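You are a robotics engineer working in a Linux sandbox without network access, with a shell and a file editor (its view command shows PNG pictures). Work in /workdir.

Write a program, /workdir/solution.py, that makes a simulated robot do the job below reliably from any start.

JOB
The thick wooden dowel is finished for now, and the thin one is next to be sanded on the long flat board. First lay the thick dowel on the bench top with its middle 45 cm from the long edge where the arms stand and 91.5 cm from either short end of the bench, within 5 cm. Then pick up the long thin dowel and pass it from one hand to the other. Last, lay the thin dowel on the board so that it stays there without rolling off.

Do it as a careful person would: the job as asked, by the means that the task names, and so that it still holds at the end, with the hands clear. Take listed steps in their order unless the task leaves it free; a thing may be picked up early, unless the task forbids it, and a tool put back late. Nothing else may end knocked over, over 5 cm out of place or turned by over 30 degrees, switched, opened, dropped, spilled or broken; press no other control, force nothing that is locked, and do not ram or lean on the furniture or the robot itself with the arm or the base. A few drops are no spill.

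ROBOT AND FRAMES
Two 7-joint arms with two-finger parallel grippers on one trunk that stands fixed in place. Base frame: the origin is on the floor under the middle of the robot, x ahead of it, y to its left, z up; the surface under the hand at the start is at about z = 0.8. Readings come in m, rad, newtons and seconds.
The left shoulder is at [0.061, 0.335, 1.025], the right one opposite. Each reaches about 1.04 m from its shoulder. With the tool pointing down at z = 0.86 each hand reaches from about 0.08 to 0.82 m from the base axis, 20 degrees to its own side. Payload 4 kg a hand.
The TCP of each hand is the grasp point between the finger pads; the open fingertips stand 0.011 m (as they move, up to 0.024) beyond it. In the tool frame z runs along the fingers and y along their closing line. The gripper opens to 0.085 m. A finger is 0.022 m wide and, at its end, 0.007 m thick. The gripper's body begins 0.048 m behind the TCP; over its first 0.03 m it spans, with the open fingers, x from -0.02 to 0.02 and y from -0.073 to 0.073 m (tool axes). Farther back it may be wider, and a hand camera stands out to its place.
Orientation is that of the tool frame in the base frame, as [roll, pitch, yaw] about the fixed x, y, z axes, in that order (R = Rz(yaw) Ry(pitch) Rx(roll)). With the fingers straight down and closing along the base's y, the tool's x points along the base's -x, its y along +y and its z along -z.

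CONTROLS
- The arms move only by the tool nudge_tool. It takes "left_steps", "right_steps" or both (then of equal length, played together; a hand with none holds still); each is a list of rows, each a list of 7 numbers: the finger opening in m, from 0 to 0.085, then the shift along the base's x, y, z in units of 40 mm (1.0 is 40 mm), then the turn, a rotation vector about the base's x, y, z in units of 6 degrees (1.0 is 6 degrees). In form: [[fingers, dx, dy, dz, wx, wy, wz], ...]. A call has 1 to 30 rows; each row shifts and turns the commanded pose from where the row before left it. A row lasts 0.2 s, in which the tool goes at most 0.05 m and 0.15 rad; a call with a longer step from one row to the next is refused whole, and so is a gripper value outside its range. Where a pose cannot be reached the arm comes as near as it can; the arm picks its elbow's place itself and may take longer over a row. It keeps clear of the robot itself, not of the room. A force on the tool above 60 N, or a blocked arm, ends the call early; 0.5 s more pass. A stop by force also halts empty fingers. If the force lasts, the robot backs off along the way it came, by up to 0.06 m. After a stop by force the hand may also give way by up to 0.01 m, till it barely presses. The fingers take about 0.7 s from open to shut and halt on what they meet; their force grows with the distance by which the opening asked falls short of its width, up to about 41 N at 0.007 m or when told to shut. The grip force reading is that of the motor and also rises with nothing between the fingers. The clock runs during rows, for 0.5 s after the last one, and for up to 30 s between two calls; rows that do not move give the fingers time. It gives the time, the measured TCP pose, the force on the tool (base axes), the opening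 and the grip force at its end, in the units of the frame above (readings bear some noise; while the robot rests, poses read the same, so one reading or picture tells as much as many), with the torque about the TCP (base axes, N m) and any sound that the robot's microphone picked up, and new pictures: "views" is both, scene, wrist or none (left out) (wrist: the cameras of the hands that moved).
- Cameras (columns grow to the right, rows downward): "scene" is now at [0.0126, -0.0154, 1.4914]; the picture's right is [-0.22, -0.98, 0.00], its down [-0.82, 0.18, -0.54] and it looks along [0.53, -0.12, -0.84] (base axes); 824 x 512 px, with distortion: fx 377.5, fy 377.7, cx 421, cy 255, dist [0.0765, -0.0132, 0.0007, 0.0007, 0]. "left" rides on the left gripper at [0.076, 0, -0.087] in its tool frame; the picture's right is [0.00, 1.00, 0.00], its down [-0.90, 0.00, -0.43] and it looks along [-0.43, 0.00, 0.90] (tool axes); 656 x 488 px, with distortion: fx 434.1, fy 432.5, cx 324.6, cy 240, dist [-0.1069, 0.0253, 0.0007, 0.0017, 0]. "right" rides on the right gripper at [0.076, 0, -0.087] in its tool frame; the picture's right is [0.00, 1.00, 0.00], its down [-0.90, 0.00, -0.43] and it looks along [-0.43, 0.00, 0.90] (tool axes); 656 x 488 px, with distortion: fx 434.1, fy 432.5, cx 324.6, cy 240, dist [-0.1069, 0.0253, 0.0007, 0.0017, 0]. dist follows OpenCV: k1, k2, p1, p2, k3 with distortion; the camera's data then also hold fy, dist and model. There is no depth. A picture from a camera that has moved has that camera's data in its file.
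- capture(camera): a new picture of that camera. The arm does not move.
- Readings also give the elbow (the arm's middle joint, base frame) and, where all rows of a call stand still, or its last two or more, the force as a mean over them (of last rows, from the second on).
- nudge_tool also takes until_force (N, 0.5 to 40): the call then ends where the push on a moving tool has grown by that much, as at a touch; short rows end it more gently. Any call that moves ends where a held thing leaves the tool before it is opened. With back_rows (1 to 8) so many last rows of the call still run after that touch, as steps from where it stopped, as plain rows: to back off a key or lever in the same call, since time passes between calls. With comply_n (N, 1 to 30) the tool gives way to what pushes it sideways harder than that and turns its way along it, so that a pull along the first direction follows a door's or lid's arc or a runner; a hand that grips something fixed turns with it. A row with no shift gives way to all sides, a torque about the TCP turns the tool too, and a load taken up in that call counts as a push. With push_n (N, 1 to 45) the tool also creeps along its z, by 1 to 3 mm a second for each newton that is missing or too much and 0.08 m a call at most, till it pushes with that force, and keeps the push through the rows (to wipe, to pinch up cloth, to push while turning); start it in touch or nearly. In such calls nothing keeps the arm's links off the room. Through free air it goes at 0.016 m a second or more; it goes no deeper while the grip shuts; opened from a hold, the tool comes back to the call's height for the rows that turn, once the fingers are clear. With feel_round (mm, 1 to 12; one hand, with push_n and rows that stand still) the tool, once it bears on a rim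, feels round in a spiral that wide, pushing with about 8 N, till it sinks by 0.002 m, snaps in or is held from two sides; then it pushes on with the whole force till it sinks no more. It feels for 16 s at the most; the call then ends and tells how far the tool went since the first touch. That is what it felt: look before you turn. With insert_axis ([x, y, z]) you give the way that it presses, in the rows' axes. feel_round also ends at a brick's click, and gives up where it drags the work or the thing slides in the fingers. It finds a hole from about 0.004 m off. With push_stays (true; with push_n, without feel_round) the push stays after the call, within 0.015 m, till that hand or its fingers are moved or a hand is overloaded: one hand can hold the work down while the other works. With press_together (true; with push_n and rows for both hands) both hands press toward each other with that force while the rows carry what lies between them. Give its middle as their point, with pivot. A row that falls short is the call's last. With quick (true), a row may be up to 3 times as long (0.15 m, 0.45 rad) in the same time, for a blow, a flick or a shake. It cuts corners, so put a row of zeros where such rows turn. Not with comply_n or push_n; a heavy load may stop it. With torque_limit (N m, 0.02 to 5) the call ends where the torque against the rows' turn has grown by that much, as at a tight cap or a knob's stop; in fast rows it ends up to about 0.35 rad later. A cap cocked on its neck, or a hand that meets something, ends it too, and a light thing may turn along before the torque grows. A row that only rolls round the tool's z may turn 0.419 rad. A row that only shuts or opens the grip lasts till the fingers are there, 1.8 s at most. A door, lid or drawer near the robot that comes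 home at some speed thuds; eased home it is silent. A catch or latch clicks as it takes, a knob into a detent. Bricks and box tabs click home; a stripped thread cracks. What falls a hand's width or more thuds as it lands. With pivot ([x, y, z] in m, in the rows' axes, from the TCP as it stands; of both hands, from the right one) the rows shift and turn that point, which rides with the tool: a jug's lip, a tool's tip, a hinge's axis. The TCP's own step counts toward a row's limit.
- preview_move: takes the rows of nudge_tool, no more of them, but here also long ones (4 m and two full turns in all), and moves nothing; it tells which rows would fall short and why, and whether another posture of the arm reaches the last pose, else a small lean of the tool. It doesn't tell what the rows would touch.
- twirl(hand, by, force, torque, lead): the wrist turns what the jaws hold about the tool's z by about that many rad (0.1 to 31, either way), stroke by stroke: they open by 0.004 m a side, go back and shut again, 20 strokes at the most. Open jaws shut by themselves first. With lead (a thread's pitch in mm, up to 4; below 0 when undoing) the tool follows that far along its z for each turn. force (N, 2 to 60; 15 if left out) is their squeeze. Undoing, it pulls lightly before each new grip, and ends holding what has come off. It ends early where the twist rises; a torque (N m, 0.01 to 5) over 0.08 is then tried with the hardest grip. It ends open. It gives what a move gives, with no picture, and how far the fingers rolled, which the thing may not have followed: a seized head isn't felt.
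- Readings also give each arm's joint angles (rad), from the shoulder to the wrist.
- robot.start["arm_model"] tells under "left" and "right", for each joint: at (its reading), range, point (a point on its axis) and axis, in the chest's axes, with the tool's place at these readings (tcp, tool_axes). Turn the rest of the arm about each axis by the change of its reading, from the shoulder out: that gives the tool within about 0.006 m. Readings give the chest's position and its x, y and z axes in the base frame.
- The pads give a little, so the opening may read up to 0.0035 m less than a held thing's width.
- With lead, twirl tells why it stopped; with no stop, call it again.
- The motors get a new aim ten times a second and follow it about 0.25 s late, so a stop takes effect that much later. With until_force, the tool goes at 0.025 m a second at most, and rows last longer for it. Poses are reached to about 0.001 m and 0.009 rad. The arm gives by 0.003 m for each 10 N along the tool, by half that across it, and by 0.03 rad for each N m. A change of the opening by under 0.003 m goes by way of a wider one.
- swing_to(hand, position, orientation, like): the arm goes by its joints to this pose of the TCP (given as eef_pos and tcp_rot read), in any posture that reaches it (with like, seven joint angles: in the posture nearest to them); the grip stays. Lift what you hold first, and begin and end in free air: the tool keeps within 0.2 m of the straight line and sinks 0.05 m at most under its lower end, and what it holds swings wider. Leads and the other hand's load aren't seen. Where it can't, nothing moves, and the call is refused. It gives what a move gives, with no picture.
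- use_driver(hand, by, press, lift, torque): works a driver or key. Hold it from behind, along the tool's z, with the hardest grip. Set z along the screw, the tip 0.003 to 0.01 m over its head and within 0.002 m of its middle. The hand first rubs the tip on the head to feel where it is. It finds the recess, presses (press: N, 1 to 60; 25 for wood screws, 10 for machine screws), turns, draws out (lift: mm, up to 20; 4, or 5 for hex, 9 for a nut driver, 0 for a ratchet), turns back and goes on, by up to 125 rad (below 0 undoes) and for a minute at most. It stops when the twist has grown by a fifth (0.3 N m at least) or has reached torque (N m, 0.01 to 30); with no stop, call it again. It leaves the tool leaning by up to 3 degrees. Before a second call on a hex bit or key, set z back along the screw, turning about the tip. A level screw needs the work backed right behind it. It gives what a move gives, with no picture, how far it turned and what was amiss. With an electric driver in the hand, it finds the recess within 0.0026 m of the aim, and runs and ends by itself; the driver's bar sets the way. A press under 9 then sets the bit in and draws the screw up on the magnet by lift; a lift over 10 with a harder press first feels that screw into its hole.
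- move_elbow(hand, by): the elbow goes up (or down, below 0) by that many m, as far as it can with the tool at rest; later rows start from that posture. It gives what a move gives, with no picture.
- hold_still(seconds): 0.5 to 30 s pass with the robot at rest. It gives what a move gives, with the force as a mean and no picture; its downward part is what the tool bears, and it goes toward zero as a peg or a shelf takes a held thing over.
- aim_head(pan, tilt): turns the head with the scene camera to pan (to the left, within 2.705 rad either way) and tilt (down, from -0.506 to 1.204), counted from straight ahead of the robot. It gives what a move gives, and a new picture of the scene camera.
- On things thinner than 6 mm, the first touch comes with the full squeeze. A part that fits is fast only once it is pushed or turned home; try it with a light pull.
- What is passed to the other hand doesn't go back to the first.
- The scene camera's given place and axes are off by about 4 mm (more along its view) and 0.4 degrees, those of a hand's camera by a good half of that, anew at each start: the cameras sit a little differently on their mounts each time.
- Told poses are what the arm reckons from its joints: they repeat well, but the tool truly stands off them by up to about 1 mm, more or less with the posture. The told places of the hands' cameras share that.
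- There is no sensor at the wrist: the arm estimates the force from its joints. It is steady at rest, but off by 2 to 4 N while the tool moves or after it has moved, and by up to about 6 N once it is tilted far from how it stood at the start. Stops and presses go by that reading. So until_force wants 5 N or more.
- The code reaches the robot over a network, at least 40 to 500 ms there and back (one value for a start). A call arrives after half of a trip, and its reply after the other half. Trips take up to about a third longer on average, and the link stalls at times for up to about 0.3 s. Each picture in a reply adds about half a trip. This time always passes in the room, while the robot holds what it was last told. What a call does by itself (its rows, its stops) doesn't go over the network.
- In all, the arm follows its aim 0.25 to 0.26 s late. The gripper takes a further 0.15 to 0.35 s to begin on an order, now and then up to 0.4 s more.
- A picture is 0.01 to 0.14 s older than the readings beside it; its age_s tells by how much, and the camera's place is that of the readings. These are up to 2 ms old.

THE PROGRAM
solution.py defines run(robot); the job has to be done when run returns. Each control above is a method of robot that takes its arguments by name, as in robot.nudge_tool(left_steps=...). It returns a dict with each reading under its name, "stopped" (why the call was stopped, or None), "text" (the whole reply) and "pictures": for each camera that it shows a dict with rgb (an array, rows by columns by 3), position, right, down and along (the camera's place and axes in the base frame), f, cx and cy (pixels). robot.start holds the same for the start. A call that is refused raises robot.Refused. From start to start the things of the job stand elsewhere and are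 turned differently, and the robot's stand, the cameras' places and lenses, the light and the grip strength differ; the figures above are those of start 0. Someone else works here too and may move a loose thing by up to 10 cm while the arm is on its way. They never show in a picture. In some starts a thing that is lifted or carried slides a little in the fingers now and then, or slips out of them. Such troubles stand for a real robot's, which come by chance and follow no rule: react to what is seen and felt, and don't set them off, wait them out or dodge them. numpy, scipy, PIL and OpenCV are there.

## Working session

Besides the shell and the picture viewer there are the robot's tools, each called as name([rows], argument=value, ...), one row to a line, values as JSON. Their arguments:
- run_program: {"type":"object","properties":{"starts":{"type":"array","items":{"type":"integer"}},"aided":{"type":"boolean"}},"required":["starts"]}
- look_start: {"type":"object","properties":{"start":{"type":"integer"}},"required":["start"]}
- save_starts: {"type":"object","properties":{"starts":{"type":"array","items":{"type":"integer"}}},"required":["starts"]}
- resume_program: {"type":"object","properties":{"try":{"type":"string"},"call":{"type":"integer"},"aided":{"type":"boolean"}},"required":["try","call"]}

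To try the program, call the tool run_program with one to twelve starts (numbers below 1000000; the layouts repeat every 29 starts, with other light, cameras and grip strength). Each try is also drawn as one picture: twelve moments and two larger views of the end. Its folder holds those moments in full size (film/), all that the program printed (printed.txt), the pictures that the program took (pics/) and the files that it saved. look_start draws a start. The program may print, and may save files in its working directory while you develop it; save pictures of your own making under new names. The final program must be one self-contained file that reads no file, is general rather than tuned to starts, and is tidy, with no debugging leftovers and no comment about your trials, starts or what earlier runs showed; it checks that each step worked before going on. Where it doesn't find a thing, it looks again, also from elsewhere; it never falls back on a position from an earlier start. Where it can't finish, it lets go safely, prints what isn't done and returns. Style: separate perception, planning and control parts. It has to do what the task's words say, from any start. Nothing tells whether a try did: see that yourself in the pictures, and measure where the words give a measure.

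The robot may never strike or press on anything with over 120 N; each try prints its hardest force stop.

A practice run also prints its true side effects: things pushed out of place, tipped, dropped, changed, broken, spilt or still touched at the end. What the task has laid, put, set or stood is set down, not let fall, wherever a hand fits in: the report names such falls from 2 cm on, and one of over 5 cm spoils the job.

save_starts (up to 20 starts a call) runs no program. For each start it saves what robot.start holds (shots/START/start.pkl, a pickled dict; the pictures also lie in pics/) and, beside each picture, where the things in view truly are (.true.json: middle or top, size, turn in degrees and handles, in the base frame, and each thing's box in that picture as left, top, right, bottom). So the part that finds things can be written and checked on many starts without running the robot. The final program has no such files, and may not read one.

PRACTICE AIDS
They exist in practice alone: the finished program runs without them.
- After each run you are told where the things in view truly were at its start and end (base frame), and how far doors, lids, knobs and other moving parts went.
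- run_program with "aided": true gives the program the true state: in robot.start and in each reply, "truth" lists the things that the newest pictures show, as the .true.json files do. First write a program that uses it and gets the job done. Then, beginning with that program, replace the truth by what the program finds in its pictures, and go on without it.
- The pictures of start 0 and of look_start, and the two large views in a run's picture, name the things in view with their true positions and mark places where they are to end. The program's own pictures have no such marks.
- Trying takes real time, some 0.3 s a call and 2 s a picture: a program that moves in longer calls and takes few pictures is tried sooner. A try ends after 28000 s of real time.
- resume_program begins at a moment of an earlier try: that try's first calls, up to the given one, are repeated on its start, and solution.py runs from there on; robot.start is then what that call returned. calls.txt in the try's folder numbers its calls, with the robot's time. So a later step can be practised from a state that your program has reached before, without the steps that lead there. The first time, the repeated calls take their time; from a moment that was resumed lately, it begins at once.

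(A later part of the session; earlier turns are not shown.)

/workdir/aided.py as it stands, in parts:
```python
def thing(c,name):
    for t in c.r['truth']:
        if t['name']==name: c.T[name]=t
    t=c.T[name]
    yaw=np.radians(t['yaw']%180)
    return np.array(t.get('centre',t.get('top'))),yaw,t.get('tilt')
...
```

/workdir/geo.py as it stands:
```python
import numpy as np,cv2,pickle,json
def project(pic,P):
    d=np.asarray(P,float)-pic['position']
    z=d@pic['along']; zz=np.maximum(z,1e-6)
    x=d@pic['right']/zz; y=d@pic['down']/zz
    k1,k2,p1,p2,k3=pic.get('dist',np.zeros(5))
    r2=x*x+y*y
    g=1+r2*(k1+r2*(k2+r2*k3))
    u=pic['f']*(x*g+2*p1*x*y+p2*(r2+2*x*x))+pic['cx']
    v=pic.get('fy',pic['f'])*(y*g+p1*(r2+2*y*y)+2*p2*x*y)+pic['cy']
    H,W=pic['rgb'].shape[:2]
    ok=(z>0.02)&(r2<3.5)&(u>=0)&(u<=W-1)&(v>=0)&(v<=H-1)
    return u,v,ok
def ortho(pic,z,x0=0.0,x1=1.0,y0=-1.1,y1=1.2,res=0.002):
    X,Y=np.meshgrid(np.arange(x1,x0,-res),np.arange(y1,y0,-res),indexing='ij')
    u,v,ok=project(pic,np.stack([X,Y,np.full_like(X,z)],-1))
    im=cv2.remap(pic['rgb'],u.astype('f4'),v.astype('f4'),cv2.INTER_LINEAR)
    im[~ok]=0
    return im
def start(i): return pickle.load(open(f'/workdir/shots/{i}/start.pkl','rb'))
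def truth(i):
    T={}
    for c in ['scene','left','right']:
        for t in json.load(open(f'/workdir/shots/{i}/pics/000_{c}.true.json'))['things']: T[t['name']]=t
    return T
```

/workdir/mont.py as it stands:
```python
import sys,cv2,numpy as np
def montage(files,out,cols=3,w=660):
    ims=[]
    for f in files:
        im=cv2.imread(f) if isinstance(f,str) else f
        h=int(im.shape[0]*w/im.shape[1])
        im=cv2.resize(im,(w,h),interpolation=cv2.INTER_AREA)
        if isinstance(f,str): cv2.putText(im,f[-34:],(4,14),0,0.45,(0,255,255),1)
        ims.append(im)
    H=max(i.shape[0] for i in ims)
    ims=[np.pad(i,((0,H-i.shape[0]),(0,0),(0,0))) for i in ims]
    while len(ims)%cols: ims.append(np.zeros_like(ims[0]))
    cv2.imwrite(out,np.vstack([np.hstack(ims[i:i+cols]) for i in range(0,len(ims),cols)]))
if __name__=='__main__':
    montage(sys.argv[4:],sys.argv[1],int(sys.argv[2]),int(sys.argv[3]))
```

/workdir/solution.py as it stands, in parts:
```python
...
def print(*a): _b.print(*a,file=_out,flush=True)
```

View /workdir/runs/005_start7/film.png

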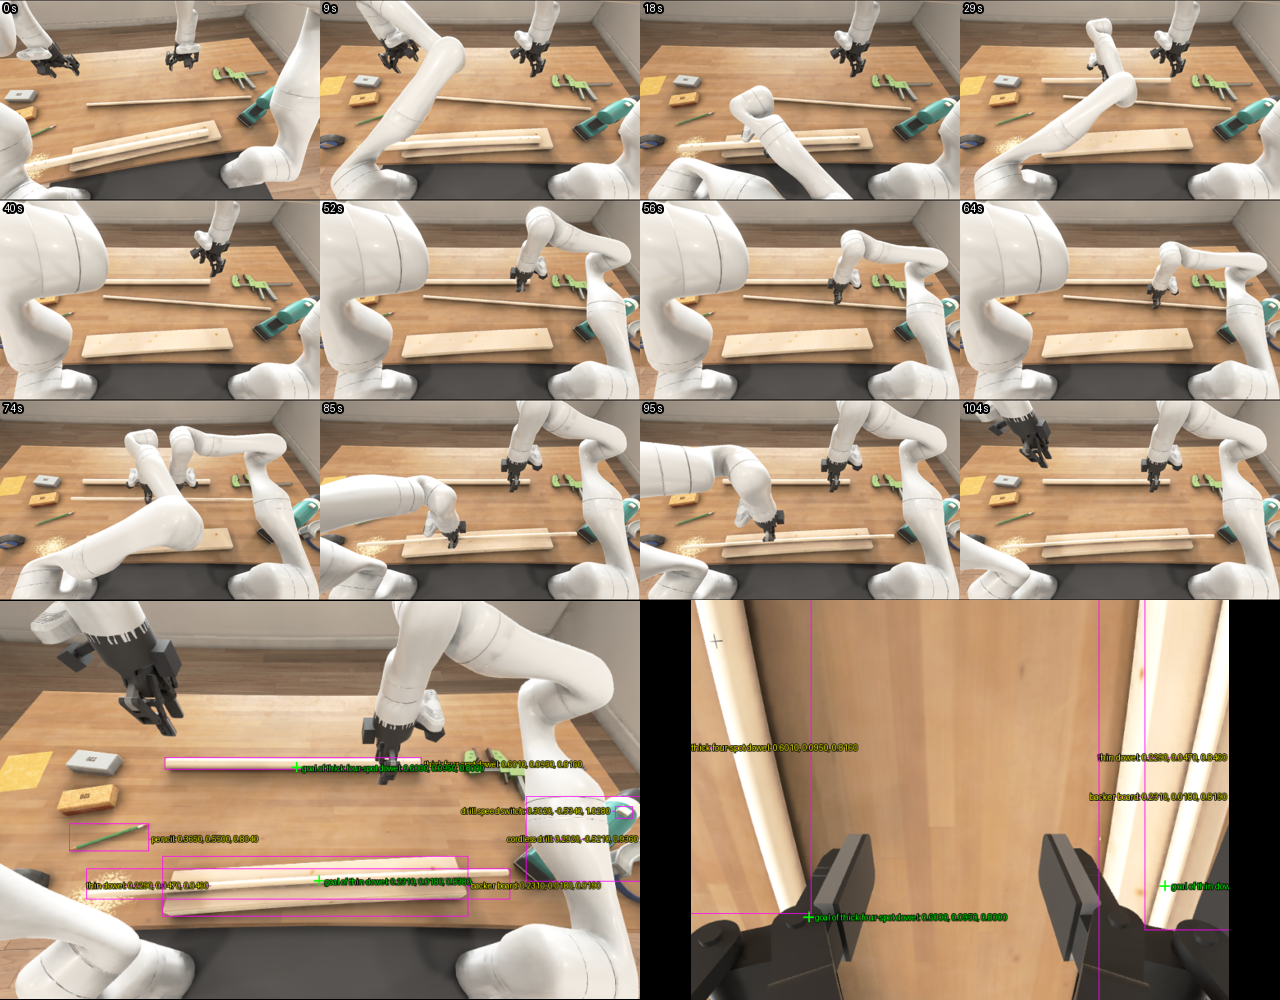

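```bash
cd /workdir; python3 - <<'E'
import json
for l in open('runs/005_start7/log.jsonl'):
    d=json.loads(l)
    if 'left_elbow' in d: print(d['n'],d['tag'][:11],'L',d['left_joint angles'][:3],d['left_elbow'],'R',d['right_joint angles'],d['right_elbow'],(d['stopped'] or '')[:200] if 'as was asked' not in (d['stopped'] or '') else '')
E
python3 - <<'E'
from geo import *
for i in range(29):
    s=start(i); print(i,s['left_joint angles'],s['right_joint angles'])
E
```

```text
0  L [0.559, 0.522, 0.963] [0.246, 0.223, 1.387] R [-0.134, 0.569, -0.789, 1.415, 0.405, 1.325, 2.471] [0.28, -0.3669, 1.3819] 
1 survey L [0.716, 1.103, 2.07] [0.3551, 0.093, 1.2099] R [-0.061, 0.414, -0.55, 1.44, 0.22, 1.347, 1.559] [0.2261, -0.3472, 1.4112] 
2 survey L [0.716, 1.103, 2.07] [0.3551, 0.093, 1.2099] R [-0.051, 0.4, -0.522, 1.443, 0.202, 1.354, 1.449] [0.2201, -0.3439, 1.4139] 
3 survey L [0.716, 1.103, 2.07] [0.3551, 0.093, 1.2099] R [-0.051, 0.4, -0.522, 1.442, 0.204, 1.354, 1.449] [0.2211, -0.3439, 1.4131] 
4 survey L [0.716, 1.103, 2.07] [0.3551, 0.093, 1.2099] R [-0.051, 0.4, -0.522, 1.442, 0.204, 1.354, 1.449] [0.2211, -0.344, 1.4139] 
5 survey L [0.716, 1.103, 2.07] [0.3551, 0.093, 1.2099] R [-0.051, 0.4, -0.522, 1.442, 0.204, 1.354, 1.449] [0.2211, -0.344, 1.4139] 
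6 hover thick L [1.766, 0.888, 2.168] [0.011, 0.0041, 1.2859] R [-0.051, 0.401, -0.522, 1.442, 0.204, 1.354, 1.449] [0.2211, -0.3438, 1.4131] 
7 hover thick L [1.843, 1.154, 2.365] [-0.028, -0.047, 1.191] R [-0.051, 0.401, -0.522, 1.442, 0.204, 1.354, 1.449] [0.2211, -0.3438, 1.4131] 
8 down thick  L [1.824, 1.292, 2.117] [-0.027, -0.0671, 1.1361] R [-0.051, 0.4, -0.522, 1.442, 0.204, 1.353, 1.449] [0.2213, -0.3442, 1.4138] 
9 down thick  L [1.824, 1.292, 2.119] [-0.027, -0.0671, 1.1361] R [-0.051, 0.4, -0.522, 1.442, 0.204, 1.354, 1.449] [0.2213, -0.3442, 1.4138] 
10 lift thick  L [1.852, 1.216, 2.199] [-0.035, -0.0552, 1.1661] R [-0.051, 0.401, -0.522, 1.442, 0.204, 1.354, 1.449] [0.221, -0.344, 1.4131] 
11 carry thick L [0.942, 1.222, 1.632] [0.3031, 0.015, 1.1631] R [-0.051, 0.4, -0.522, 1.442, 0.204, 1.353, 1.449] [0.2211, -0.344, 1.4139] 
12 low thick f L [0.97, 1.323, 1.607] [0.3011, -0.001, 1.1218] R [-0.051, 0.4, -0.522, 1.442, 0.204, 1.353, 1.449] [0.2211, -0.344, 1.4139] 
13 low thick f L [0.972, 1.335, 1.59] [0.3009, -0.002, 1.1171] R [-0.051, 0.4, -0.522, 1.442, 0.204, 1.354, 1.449] [0.2211, -0.344, 1.4139] 
14 low thick f L [0.972, 1.335, 1.59] [0.3009, -0.002, 1.1171] R [-0.051, 0.4, -0.522, 1.442, 0.204, 1.354, 1.449] [0.2211, -0.344, 1.4139] 
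15 low thick f L [0.969, 1.332, 1.587] [0.3019, -0.0019, 1.118] R [-0.051, 0.4, -0.522, 1.442, 0.204, 1.354, 1.449] [0.2209, -0.3439, 1.4129] 
16 laid thick  L [0.935, 1.147, 1.595] [0.2987, 0.0262, 1.1921] R [-0.051, 0.4, -0.522, 1.442, 0.204, 1.354, 1.449] [0.2211, -0.3439, 1.4141] 
17 survey2 L [1.213, 0.546, 1.841] [0.151, 0.1251, 1.3811] R [-0.051, 0.401, -0.522, 1.442, 0.204, 1.354, 1.449] [0.2211, -0.3442, 1.413] 
19 hover thin  L [1.21, 0.55, 1.838] [0.1519, 0.124, 1.38] R [-0.284, 1.382, -2.046, 1.738, 1.279, 1.995, 3.063] [0.452, -0.4601, 1.11] 
20 down thin d L [1.21, 0.55, 1.838] [0.1519, 0.124, 1.38] R [-0.311, 1.433, -1.904, 1.838, 1.363, 1.866, 3.056] [0.4518, -0.47, 1.0892] stopped in row 8 (right hand): the arm was blocked (upper arm on something outside); the commanded pose is now the measured one
21 down thin d L [1.21, 0.55, 1.838] [0.1519, 0.124, 1.38] R [-0.311, 1.433, -1.902, 1.838, 1.363, 1.862, 3.054] [0.4521, -0.4709, 1.0891] 
22 lift thin d L [1.21, 0.55, 1.838] [0.1519, 0.124, 1.38] R [-0.274, 1.367, -2.047, 1.737, 1.283, 2.005, 3.058] [0.452, -0.455, 1.1158] 
23 hover thin  L [1.21, 0.55, 1.838] [0.1522, 0.1239, 1.381] R [-0.283, 1.382, -2.046, 1.738, 1.281, 1.997, 3.063] [0.452, -0.4592, 1.1089] 
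24 down thin d L [1.21, 0.55, 1.838] [0.152, 0.1241, 1.38] R [-0.311, 1.443, -1.911, 1.836, 1.368, 1.871, 3.06] [0.452, -0.47, 1.084] stopped in row 8 (right hand): the arm was blocked (upper arm on something outside); the commanded pose is now the measured one
25 down thin d L [1.21, 0.55, 1.838] [0.1518, 0.124, 1.3808] R [-0.309, 1.443, -1.908, 1.836, 1.368, 1.871, 3.06] [0.4529, -0.47, 1.0839] 
26 lift thin d L [1.21, 0.55, 1.838] [0.1518, 0.124, 1.3808] R [-0.269, 1.379, -2.061, 1.735, 1.293, 2.019, 3.061] [0.453, -0.454, 1.111] 
27 hover thin  L [1.21, 0.55, 1.838] [0.1518, 0.124, 1.3808] R [-0.286, 1.382, -2.047, 1.74, 1.279, 1.995, 3.06] [0.451, -0.46, 1.109] 
28 down thin d L [1.21, 0.548, 1.838] [0.1521, 0.1249, 1.381] R [-0.337, 1.491, -1.817, 1.88, 1.419, 1.78, 3.058] [0.451, -0.481, 1.065] 
29 down thin d L [1.21, 0.55, 1.838] [0.152, 0.1241, 1.3811] R [-0.335, 1.491, -1.817, 1.873, 1.414, 1.782, 3.065] [0.451, -0.481, 1.065] 
30 lift thin d L [1.21, 0.55, 1.838] [0.152, 0.1241, 1.3811] R [-0.307, 1.417, -1.963, 1.794, 1.314, 1.915, 3.065] [0.451, -0.4688, 1.0951] 
31 meet L [1.417, 0.923, 1.674] [0.124, -0.0039, 1.2729] R [-0.058, 1.314, -1.806, 1.677, 1.288, 1.765, 3.035] [0.464, -0.3669, 1.1379] 
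32 take L [1.401, 1.031, 1.573] [0.133, -0.0267, 1.235] R [-0.059, 1.314, -1.806, 1.677, 1.288, 1.765, 3.035] [0.464, -0.3669, 1.1379] 
33 take L [1.401, 1.03, 1.571] [0.133, -0.027, 1.236] R [-0.059, 1.314, -1.805, 1.677, 1.29, 1.765, 3.033] [0.464, -0.3669, 1.1379] 
34 take L [1.401, 1.031, 1.571] [0.133, -0.027, 1.236] R [-0.059, 1.312, -1.805, 1.677, 1.29, 1.763, 3.032] [0.464, -0.3669, 1.1379] 
35 given L [1.401, 1.031, 1.571] [0.133, -0.027, 1.236] R [-0.089, 1.251, -1.988, 1.602, 1.216, 1.95, 3.058] [0.4548, -0.38, 1.163] 
36 given L [1.401, 1.031, 1.571] [0.133, -0.027, 1.236] R [-0.143, 1.237, -2.098, 1.602, 1.182, 2.049, 3.063] [0.4501, -0.4021, 1.1682] 
38 carry thin  L [1.744, 0.209, 0.981] [0.052, 0.2378, 1.435] R [-0.143, 1.237, -2.096, 1.6, 1.182, 2.049, 3.063] [0.4498, -0.4011, 1.1681] 
39 low thin do L [1.682, 0.272, 0.934] [0.0548, 0.2119, 1.429] R [-0.143, 1.237, -2.096, 1.6, 1.182, 2.049, 3.063] [0.4498, -0.4011, 1.1681] 
40 low thin do L [1.635, 0.302, 0.892] [0.059, 0.2, 1.4249] R [-0.143, 1.237, -2.096, 1.6, 1.182, 2.049, 3.063] [0.4498, -0.4011, 1.1681] 
41 low thin do L [1.641, 0.309, 0.895] [0.058, 0.197, 1.424] R [-0.143, 1.237, -2.096, 1.6, 1.182, 2.049, 3.063] [0.4498, -0.4011, 1.1681] 
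42 low thin do L [1.641, 0.307, 0.895] [0.058, 0.197, 1.424] R [-0.143, 1.237, -2.096, 1.6, 1.182, 2.049, 3.063] [0.4498, -0.4011, 1.1681] 
43 laid thin d L [1.887, -0.017, 0.976] [0.0679, 0.3301, 1.4459] R [-0.143, 1.237, -2.096, 1.6, 1.182, 2.049, 3.063] [0.4498, -0.4011, 1.1681] 
44 final L [2.255, -0.293, 1.772] [0.1431, 0.412, 1.4291] R [-0.143, 1.237, -2.096, 1.6, 1.182, 2.049, 3.063] [0.4498, -0.4011, 1.1681] 
46 final L [2.255, -0.291, 1.772] [0.1428, 0.4111, 1.43] R [-0.143, 1.237, -2.096, 1.6, 1.182, 2.049, 3.063] [0.4498, -0.4011, 1.1681] 
0 [0.143, 0.274, -0.396, 1.471, 0.105, 1.419, 2.599] [-0.73, 0.674, -1.477, 1.6, 0.675, 1.487, 2.356]
1 [-0.239, 0.478, -0.813, 1.388, 0.346, 1.422, 2.573] [-0.066, 0.311, -0.707, 1.428, 0.202, 1.475, 2.506]
2 [0.058, 0.485, -0.463, 1.347, 0.213, 1.36, 2.623] [-0.735, 0.604, -1.445, 1.52, 0.599, 1.539, 2.436]
3 [-0.628, 0.688, -1.37, 1.611, 0.681, 1.412, 2.328] [0.014, 0.36, -0.654, 1.489, 0.22, 1.367, 2.457]
4 [0.155, 0.309, -0.438, 1.431, 0.131, 1.429, 2.548] [-0.588, 0.604, -1.244, 1.59, 0.581, 1.368, 2.419]
5 [-0.182, 0.438, -0.623, 1.522, 0.262, 1.265, 2.665] [-0.445, 0.562, -1.098, 1.501, 0.504, 1.384, 2.459]
6 [-0.684, 0.408, -1.171, 1.429, 0.374, 1.546, 2.677] [-0.042, 0.552, -0.682, 1.353, 0.351, 1.361, 2.501]
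7 [0.559, 0.522, 0.963, 1.47, -0.429, 1.375, -2.719] [-0.134, 0.569, -0.789, 1.415, 0.405, 1.325, 2.471]
8 [0.098, 0.579, -0.571, 1.265, 0.307, 1.381, 2.491] [-0.672, 0.33, -1.319, 1.543, 0.319, 1.515, 2.491]
9 [-0.529, 0.735, -1.299, 1.449, 0.705, 1.482, 2.384] [0.073, 0.326, -0.571, 1.396, 0.175, 1.47, 2.505]
10 [0.091, 0.33, -0.559, 1.381, 0.173, 1.48, 2.501] [-0.283, 0.468, -0.859, 1.365, 0.353, 1.464, 2.581]
11 [-0.063, 0.166, -0.466, 1.581, 0.075, 1.41, 2.731] [-0.337, 0.565, -0.979, 1.496, 0.475, 1.333, 2.461]
12 [0.08, 0.572, -0.604, 1.227, 0.316, 1.433, 2.491] [-0.696, 0.686, -1.21, 1.456, 0.642, 1.435, 2.623]
13 [0.361, 0.408, -0.347, 1.255, 0.136, 1.503, 2.45] [-0.696, 0.686, -1.452, 1.604, 0.684, 1.468, 2.339]
14 [-0.017, 0.295, -0.611, 1.471, 0.171, 1.426, 2.541] [-0.23, 0.55, -0.862, 1.45, 0.421, 1.332, 2.484]
15 [0.265, 0.442, 0.567, 1.401, -0.236, 1.367, -2.836] [0.257, 0.374, -0.436, 1.264, 0.157, 1.538, 2.47]
16 [-0.171, 0.518, -0.737, 1.473, 0.354, 1.286, 2.541] [-0.286, 0.278, -0.859, 1.557, 0.211, 1.403, 2.553]
17 [-0.075, 0.311, -0.363, 1.419, 0.11, 1.431, 2.854] [-0.586, 0.586, -1.302, 1.473, 0.565, 1.504, 2.435]
18 [-0.021, 0.375, -0.75, 1.395, 0.253, 1.47, 2.424] [-0.695, 0.684, -1.223, 1.435, 0.641, 1.463, 2.623]
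19 [-0.209, 0.478, -0.726, 1.485, 0.323, 1.302, 2.595] [-0.187, 0.56, -0.834, 1.422, 0.415, 1.342, 2.475]
20 [-0.065, 0.424, -0.538, 1.354, 0.215, 1.419, 2.676] [-0.14, 0.321, -0.768, 1.527, 0.225, 1.384, 2.496]
21 [-0.148, 0.283, -0.724, 1.543, 0.19, 1.388, 2.557] [0.199, 0.358, -0.469, 1.347, 0.159, 1.475, 2.482]
22 [-0.003, 0.272, -0.574, 1.428, 0.145, 1.485, 2.574] [-0.155, 0.309, -0.784, 1.473, 0.218, 1.449, 2.508]
23 [-0.162, 0.25, -0.686, 1.56, 0.159, 1.389, 2.602] [-0.07, 0.319, -0.712, 1.445, 0.208, 1.454, 2.499]
24 [0.117, 0.346, -0.524, 1.456, 0.173, 1.386, 2.492] [-0.873, 0.602, -1.553, 1.557, 0.602, 1.573, 2.466]
25 [0.012, 0.581, -0.668, 1.309, 0.354, 1.37, 2.471] [-0.627, 0.548, -1.316, 1.433, 0.529, 1.557, 2.485]
26 [0.349, 0.414, -0.34, 1.367, 0.136, 1.384, 2.452] [-0.677, 0.681, -1.159, 1.482, 0.628, 1.386, 2.628]
27 [-0.07, 0.567, -0.73, 1.37, 0.377, 1.346, 2.477] [-0.674, 0.686, -1.187, 1.454, 0.637, 1.424, 2.62]
28 [0.208, 0.367, -0.461, 1.389, 0.164, 1.422, 2.473] [-0.428, 0.583, -1.096, 1.511, 0.525, 1.367, 2.435]
```

```bash
cd /workdir; tail -22 runs/005_start13/trace.txt | head -14| cut -c1-200; ls runs/005_start13/pics | grep png | tr '\n' ' '; python3 - <<'E'
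import json
for l in open('runs/005_start13/log.jsonl'):
    d=json.loads(l)
    if d['cams']: print(d['n'],d['tag'],d['cams'],end='; ')
E
```

```text
76.5 right [0.481, -0.0596, 0.8957] [-3.14, 0.005, -1.571] F [-0.4, -1.5, 1.9] M [0.13, -0.15, 0.1] w 0.0604 0.1 q [0.325, 0.628, -0.391, 1.541, 0.262, 1.019, -2.356] None
   >> given thin dowel [0.481 0.    0.878] 90 1 in hand [-0.0646 -0.0001  0.016 ] w 0.0156 None []
78.8 right [0.4808, -0.0904, 0.9762] [-3.138, 0.007, -1.57] F [-0.7, 0.2, 0.6] M [-0.13, -0.07, -0.04] w 0.0604 0.1 q [0.243, 0.508, -0.428, 1.464, 0.213, 1.21, -2.267] None
81.5 right [0.4197, -0.2699, 1.1494] [3.14, 0.0, -1.571] F [-0.9, -0.9, 0.3] M [0.03, -0.04, 0.12] w 0.0604 0.2 q [-0.127, 0.138, -0.347, 1.388, 0.047, 1.625, -1.784] None
   >> alone thin dowel [0.481 0.    0.878] 90 1 in hand [-0.0645 -0.0001  0.0161] w 0.0156 None []
86.0 left [0.2765, 0.0127, 0.8939] [-3.14, -0.002, 1.62] F [1.4, 0.7, -1.7] M [-0.07, 0.2, -0.05] w 0.0156 31.6 q [1.014, 0.374, 0.059, 1.943, -0.03, 0.829, -2.557] None
   >> carried thin dowel [ 0.28  -0.052  0.871] 93 4 in hand [-0.0648  0.0003  0.0228] w 0.0156 None []
87.9 left [0.2756, 0.0123, 0.8745] [-3.14, 0.005, 1.621] F [-0.1, 1.6, -0.7] M [-0.41, -0.07, 0.02] w 0.0156 31.7 q [1.011, 0.405, 0.058, 1.976, -0.038, 0.759, -2.553] None
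   >> low thin dowel [ 0.279 -0.053  0.855] 93 1 in hand [-0.0653  0.0002  0.0198] w 0.0156 None []
91.3 left [0.2759, 0.0123, 0.8639] [-3.14, 0.005, 1.619] F [-0.3, 1.8, 0.2] M [-0.41, -0.11, -0.08] w 0.0156 31.6 q [1.011, 0.424, 0.058, 1.99, -0.042, 0.726, -2.548] stopped in row 10 (left hand): th
   >> touch thin dowel [ 0.279 -0.053  0.846] 93 1 in hand [-0.0653 -0.      0.0182] w 0.0156 stopped in row 10 (left hand): the force on the tool changed by as much as was asked; the commanded pose n
93.5 left [0.2759, 0.0123, 0.8639] [-3.14, 0.005, 1.619] F [-0.3, 1.4, -0.3] M [-0.32, -0.11, -0.02] w 0.0217 0.1 q [1.011, 0.424, 0.058, 1.988, -0.042, 0.726, -2.548] None
   >> loose thin dowel [ 0.279 -0.053  0.846] 93 0 in hand [-0.0653 -0.      0.0182] w 0.0217 None []
95.4 left [0.2759, 0.0123, 0.8639] [-3.14, 0.005, 1.619] F [-0.4, 1.4, -0.1] M [-0.32, -0.13, -0.02] w 0.0409 0.0 q [1.011, 0.424, 0.058, 1.988, -0.042, 0.726, -2.548] None
000_left.png 000_right.png 000_scene.png 003_left.png 003_right.png 004_scene.png 005_scene.png 006_scene.png 007_left.png 007_scene.png 008_left.png 008_scene.png 010_left.png 010_scene.png 011_left.png 011_scene.png 012_left.png 012_scene.png 017_left.png 017_scene.png 018_left.png 018_scene.png 019_right.png 020_right.png 020_scene.png 021_right.png 021_scene.png 023_right.png 023_scene.png 024_left.png 024_right.png 024_scene.png 025_left.png 025_scene.png 030_right.png 030_scene.png 031_left.png 032_left.png 032_scene.png 033_left.png 033_scene.png 038_left.png 038_scene.png 039_left.png 039_scene.png 040_right.png 0  ['scene', 'right', 'left']; 2 survey ['right', 'left']; 3 survey ['scene']; 4 survey ['scene']; 5 survey ['scene']; 6 hover thick four-spot dowel ['scene', 'left']; 7 down thick four-spot dowel ['scene', 'left']; 9 lift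 thick four-spot dowel ['scene', 'left']; 10 carry thick four-spot dowel ['scene', 'left']; 11 low thick four-spot dowel ['scene', 'left']; 15 laid thick four-spot dowel ['scene', 'left']; 16 survey2 ['scene', 'left']; 17 survey2 ['right']; 18 hover thin dowel ['scene', 'right']; 19 down thin dowel ['scene', 'right']; 21 lift thin dowel ['scene', 'right']; 22 meet ['scene', 'right', 'left']; 23 take ['scene', 'left']; 27 given ['scene', 'right']; 28 given ['left']; 29 carry thin dowel ['scene', 'left']; 30 low thin dowel ['scene', 'left']; 34 laid thin dowel ['scene', 'left']; 35 final ['scene', 'left']; 36 final ['right']; 
```

```bash
cd /workdir; python3 mont.py v/m1.png 4 495 runs/005_start13/pics/{003_left,003_right,007_left,008_left,008_scene,010_left,011_scene,011_left,018_scene,020_right,021_right,023_right,024_scene,024_left,025_left,025_scene,031_left,032_left,032_scene,039_scene}.png
```

```text
(no output)
```

View /workdir/v/m1.png

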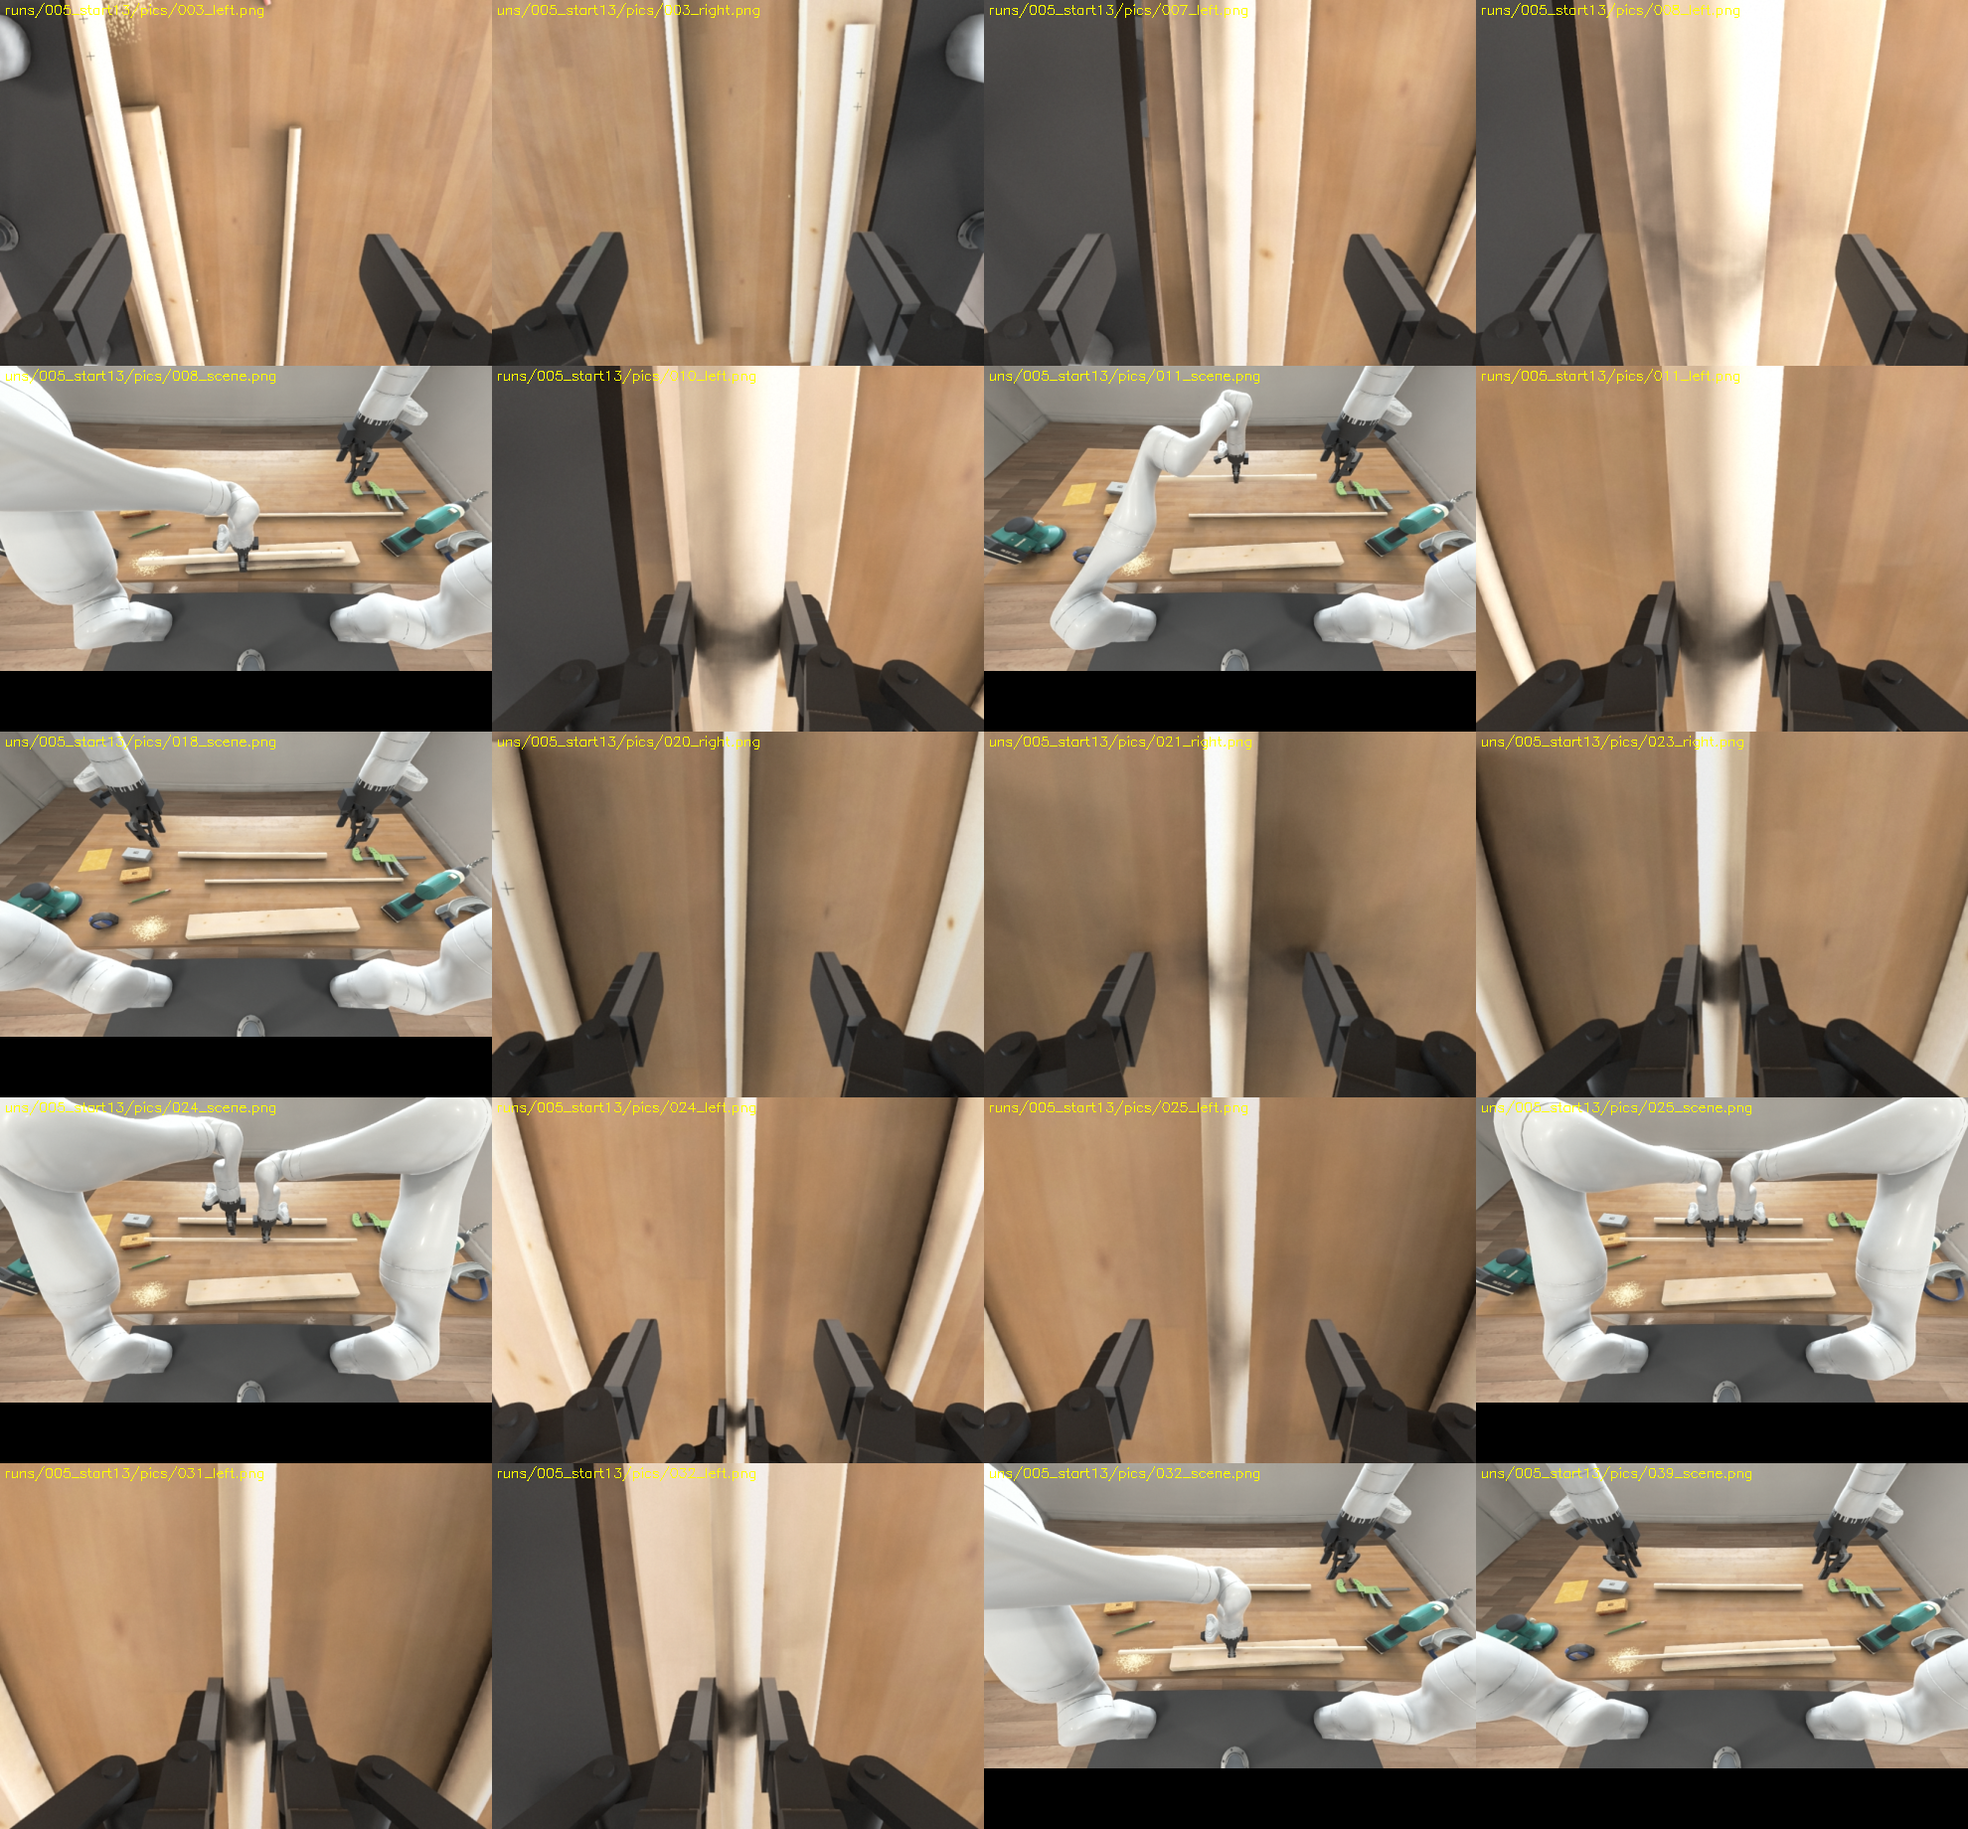

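```bash
cd /workdir; cat > data.py <<'E'
import json,glob,os,cv2,numpy as np,pickle
def load(run):
    """list of replies, with pictures attached lazily as paths"""
    L=[json.loads(l) for l in open(run+'/log.jsonl')]
    files={c:sorted(glob.glob(f'{run}/pics/*_{c}.png')) for c in('scene','left','right')}
    idx={c:0 for c in files}; state={}
    for d in L:
        if 'left_eef_pos' in d: state=d
        d['state']=state; d['paths']={}
        for c in d['cams']:
            d['paths'][c]=files[c][idx[c]]; idx[c]+=1
    for c in files: assert idx[c]==len(files[c]),(run,c)
    return L
def pic(path):
    p=json.load(open(path[:-4]+'.json'))
    for k in('position','right','down','along','dist'): p[k]=np.array(p[k],float)
    p['rgb']=cv2.imread(path)[...,::-1].copy(); return p
def tr(d,name):
    for t in d.get('truth',[]):
        if t['name']==name: return t
K='thick four-spot dowel';N='thin dowel';B='backer board'
E
cat > p_head.py <<'E'
"""Lay the thick dowel aside, pass the thin one between the hands, lay it on the board."""

from dataclasses import dataclass, replace

import cv2
import numpy as np
from scipy.ndimage import maximum_filter1d, uniform_filter1d
from scipy.optimize import least_squares
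from scipy.spatial.transform import Rotation

HANDS = ("left", "right")
SIDE = {"left": 1.0, "right": -1.0}
UP = np.array([0.0, 0.0, 1.0])
BENCH_Z = 0.8
BENCH_LENGTH = 1.83


def unit(vector):
    return vector / np.linalg.norm(vector)


def heading(yaw):
    return np.array([np.cos(yaw), np.sin(yaw), 0.0])


@dataclass(frozen=True)
class Shape:
    """Size of a long wooden thing."""
    name: str
    length: float
    width: float
    height: float
    round: bool

    def half_outline(self, slant):
        """Half its width as seen on a level plane through its axis; slant: tangent of the view."""
        if self.round:
            return self.width / 2 * np.hypot(1.0, slant)
        return self.width / 2 + self.height / 2 * np.abs(slant)


THICK = Shape("thick dowel", 0.762, 0.032, 0.032, True)
THIN = Shape("thin dowel", 0.914, 0.016, 0.016, True)
BOARD = Shape("board", 0.66, 0.089, 0.038, False)


@dataclass(frozen=True)
class Bar:
    """A dowel or the board in space; its axis points to the robot's left."""
    shape: Shape
    middle: np.ndarray
    axis: np.ndarray

    @property
    def across(self):
        """Level direction square to the axis, away from the robot."""
        return unit(np.cross(self.axis, UP))

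    @property
    def yaw(self):
        return np.arctan2(self.axis[1], self.axis[0])

    def at(self, along):
        return self.middle + np.multiply.outer(along, self.axis)

    def offset(self, point):
        """How far a point lies from the middle: along and across."""
        shift = point - self.middle
        return shift @ self.axis, shift @ self.across


def tool_pose(reading, hand):
    return (np.array(reading[f"{hand}_eef_pos"]),
            Rotation.from_euler("xyz", reading[f"{hand}_tcp_rot"]))
E
cat > p_view.py <<'E'


# ---------------------------------------------------------------- perception

def joint_points(model, reading, hand):
    """Places of an arm's seven joints in the base frame."""
    arm = model[hand]
    turn, shift, points = Rotation.identity(), np.zeros(3), []
    for now, then, point, axis in zip(reading[f"{hand}_joint angles"], arm["at"],
                                      np.array(arm["point"]), np.array(arm["axis"])):
        points.append(turn.apply(point) + shift)
        turn = turn * Rotation.from_rotvec(unit(axis) * (now - then))
        shift = points[-1] - turn.apply(point)
    return np.array(points) @ np.array(reading["chest axes"]) + reading["chest position"]


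def robot_capsules(model, reading, camera):
    """Capsules (end, end, radius) that cover what a camera can see of the robot."""
    capsules = []
    for hand in HANDS:
        place, turn = tool_pose(reading, hand)
        gap = reading[f"{hand}_width"] / 2
        parts = []
        for side in (1, -1):
            for edge in (0.007, -0.007):
                parts.append(([edge, side * (gap + 0.005), 0.02],
                              [edge, side * (gap + 0.005), -0.02], 0.007))
            parts.append(([0, side * (gap + 0.018), -0.005], [0, side * 0.055, -0.06], 0.019))
        if camera != hand:
            parts += [([0, 0, -0.06], [0, 0, -0.16], 0.05),
                      ([0.07, 0, -0.1], [0.05, 0, -0.17], 0.045)]
            joints = joint_points(model, reading, hand)
            capsules += zip(joints[:-1], joints[1:], (0.065, 0.065, 0.065, 0.062, 0.055, 0.052))
        capsules += [(place + turn.apply(a), place + turn.apply(b), r) for a, b, r in parts]
    return capsules


class View:
    """One picture with its camera; what the robot itself hides in it counts as unseen."""

    def __init__(self, camera, picture, capsules):
        self.camera = camera
        self.origin = np.array(picture["position"])
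        self.axes = np.array([picture["right"], picture["down"], picture["along"]])
        self.focal = np.array([picture["f"], picture.get("fy", picture["f"])])
        self.centre = np.array([picture["cx"], picture["cy"]])
        self.dist = np.array(picture.get("dist", np.zeros(5)), float)
        rgb = cv2.GaussianBlur(picture["rgb"].astype(np.float32), (0, 0), 0.6)
        self.colour = np.log(rgb + 12.0)
        self.colour[self._hidden(rgb.shape[:2], capsules)] = np.nan
        # Bare softwood reflects far more blue than the oiled bench, in light and in shade.
        self.pale = self.colour[..., 2] - 0.5 * self.colour[..., 0]

    def _hidden(self, size, capsules, step=4):
        rows, cols = np.mgrid[step / 2:size[0]:step, step / 2:size[1]:step]
        flat = cv2.undistortPoints(
            ((np.stack([cols, rows], -1) - self.centre) / self.focal).reshape(-1, 1, 2),
            np.eye(3), self.dist)[:, 0]
        self.field = np.max(np.sum(flat ** 2, 1)) * 1.05
        rays = np.c_[flat, np.ones(len(flat))] @ self.axes
        rays /= np.linalg.norm(rays, axis=1, keepdims=True)
        hidden = np.zeros(len(rays), bool)
        for a, b, radius in capsules:
            a, link = a - self.origin, b - a
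            ray_a, ray_link = rays @ a, rays @ link
            share = np.clip((ray_a * ray_link - a @ link) / (link @ link - ray_link ** 2 + 1e-9), 0, 1)
            depth = ray_a + share * ray_link
            miss = a @ a + share * (2 * a @ link + share * (link @ link)) - depth ** 2
            hidden |= (depth > 0) & (miss < radius ** 2)
        hidden = hidden.reshape(rows.shape).astype(np.uint8)
        return cv2.resize(hidden, size[::-1], interpolation=cv2.INTER_NEAREST) > 0

    def sample(self, image, points):
        """Values of an image of this view at a 2-D grid of points; NaN where unseen."""
        local = ((points - self.origin) @ self.axes.T).astype(np.float32)
        depth = np.maximum(local[..., 2], 1e-3)
        x, y = local[..., 0] / depth, local[..., 1] / depth
        r2 = np.minimum(x * x + y * y, 100.0)
        k1, k2, p1, p2, k3 = self.dist.tolist()
        gain = 1 + r2 * (k1 + r2 * (k2 + r2 * k3))
        u = self.focal[0] * (x * gain + 2 * p1 * x * y + p2 * (r2 + 2 * x * x)) + self.centre[0]
        v = self.focal[1] * (y * gain + 2 * p2 * x * y + p1 * (r2 + 2 * y * y)) + self.centre[1]
        u[r2 > self.field] = -10
        return cv2.remap(image, u.astype(np.float32), v.astype(np.float32), cv2.INTER_LINEAR,
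                         borderMode=cv2.BORDER_CONSTANT, borderValue=(np.nan,) * 3)
E
cat p_head.py p_view.py > percep.py
python3 - <<'E'
from percep import *
from data import *
from mont import montage
ims=[]
for run,ns in (('runs/005_start13',(5,7,10,22,23,29)),('runs/005_start9',(18,22))):
  L=load(run); model=L[0]['arm_model']
  for d in L:
    if d['n'] in ns:
        for c,p in d['paths'].items():
            P=pic(p); v=View(c,P,robot_capsules(model,d['state'],c))
            im=P['rgb'][...,::-1].copy(); m=np.isnan(v.pale); im[m]=im[m]*.6+np.array([90,0,0])
            ims.append(im)
montage(ims[:16],'v/m1.png',4,480)
E
```

```text
(no output)
```

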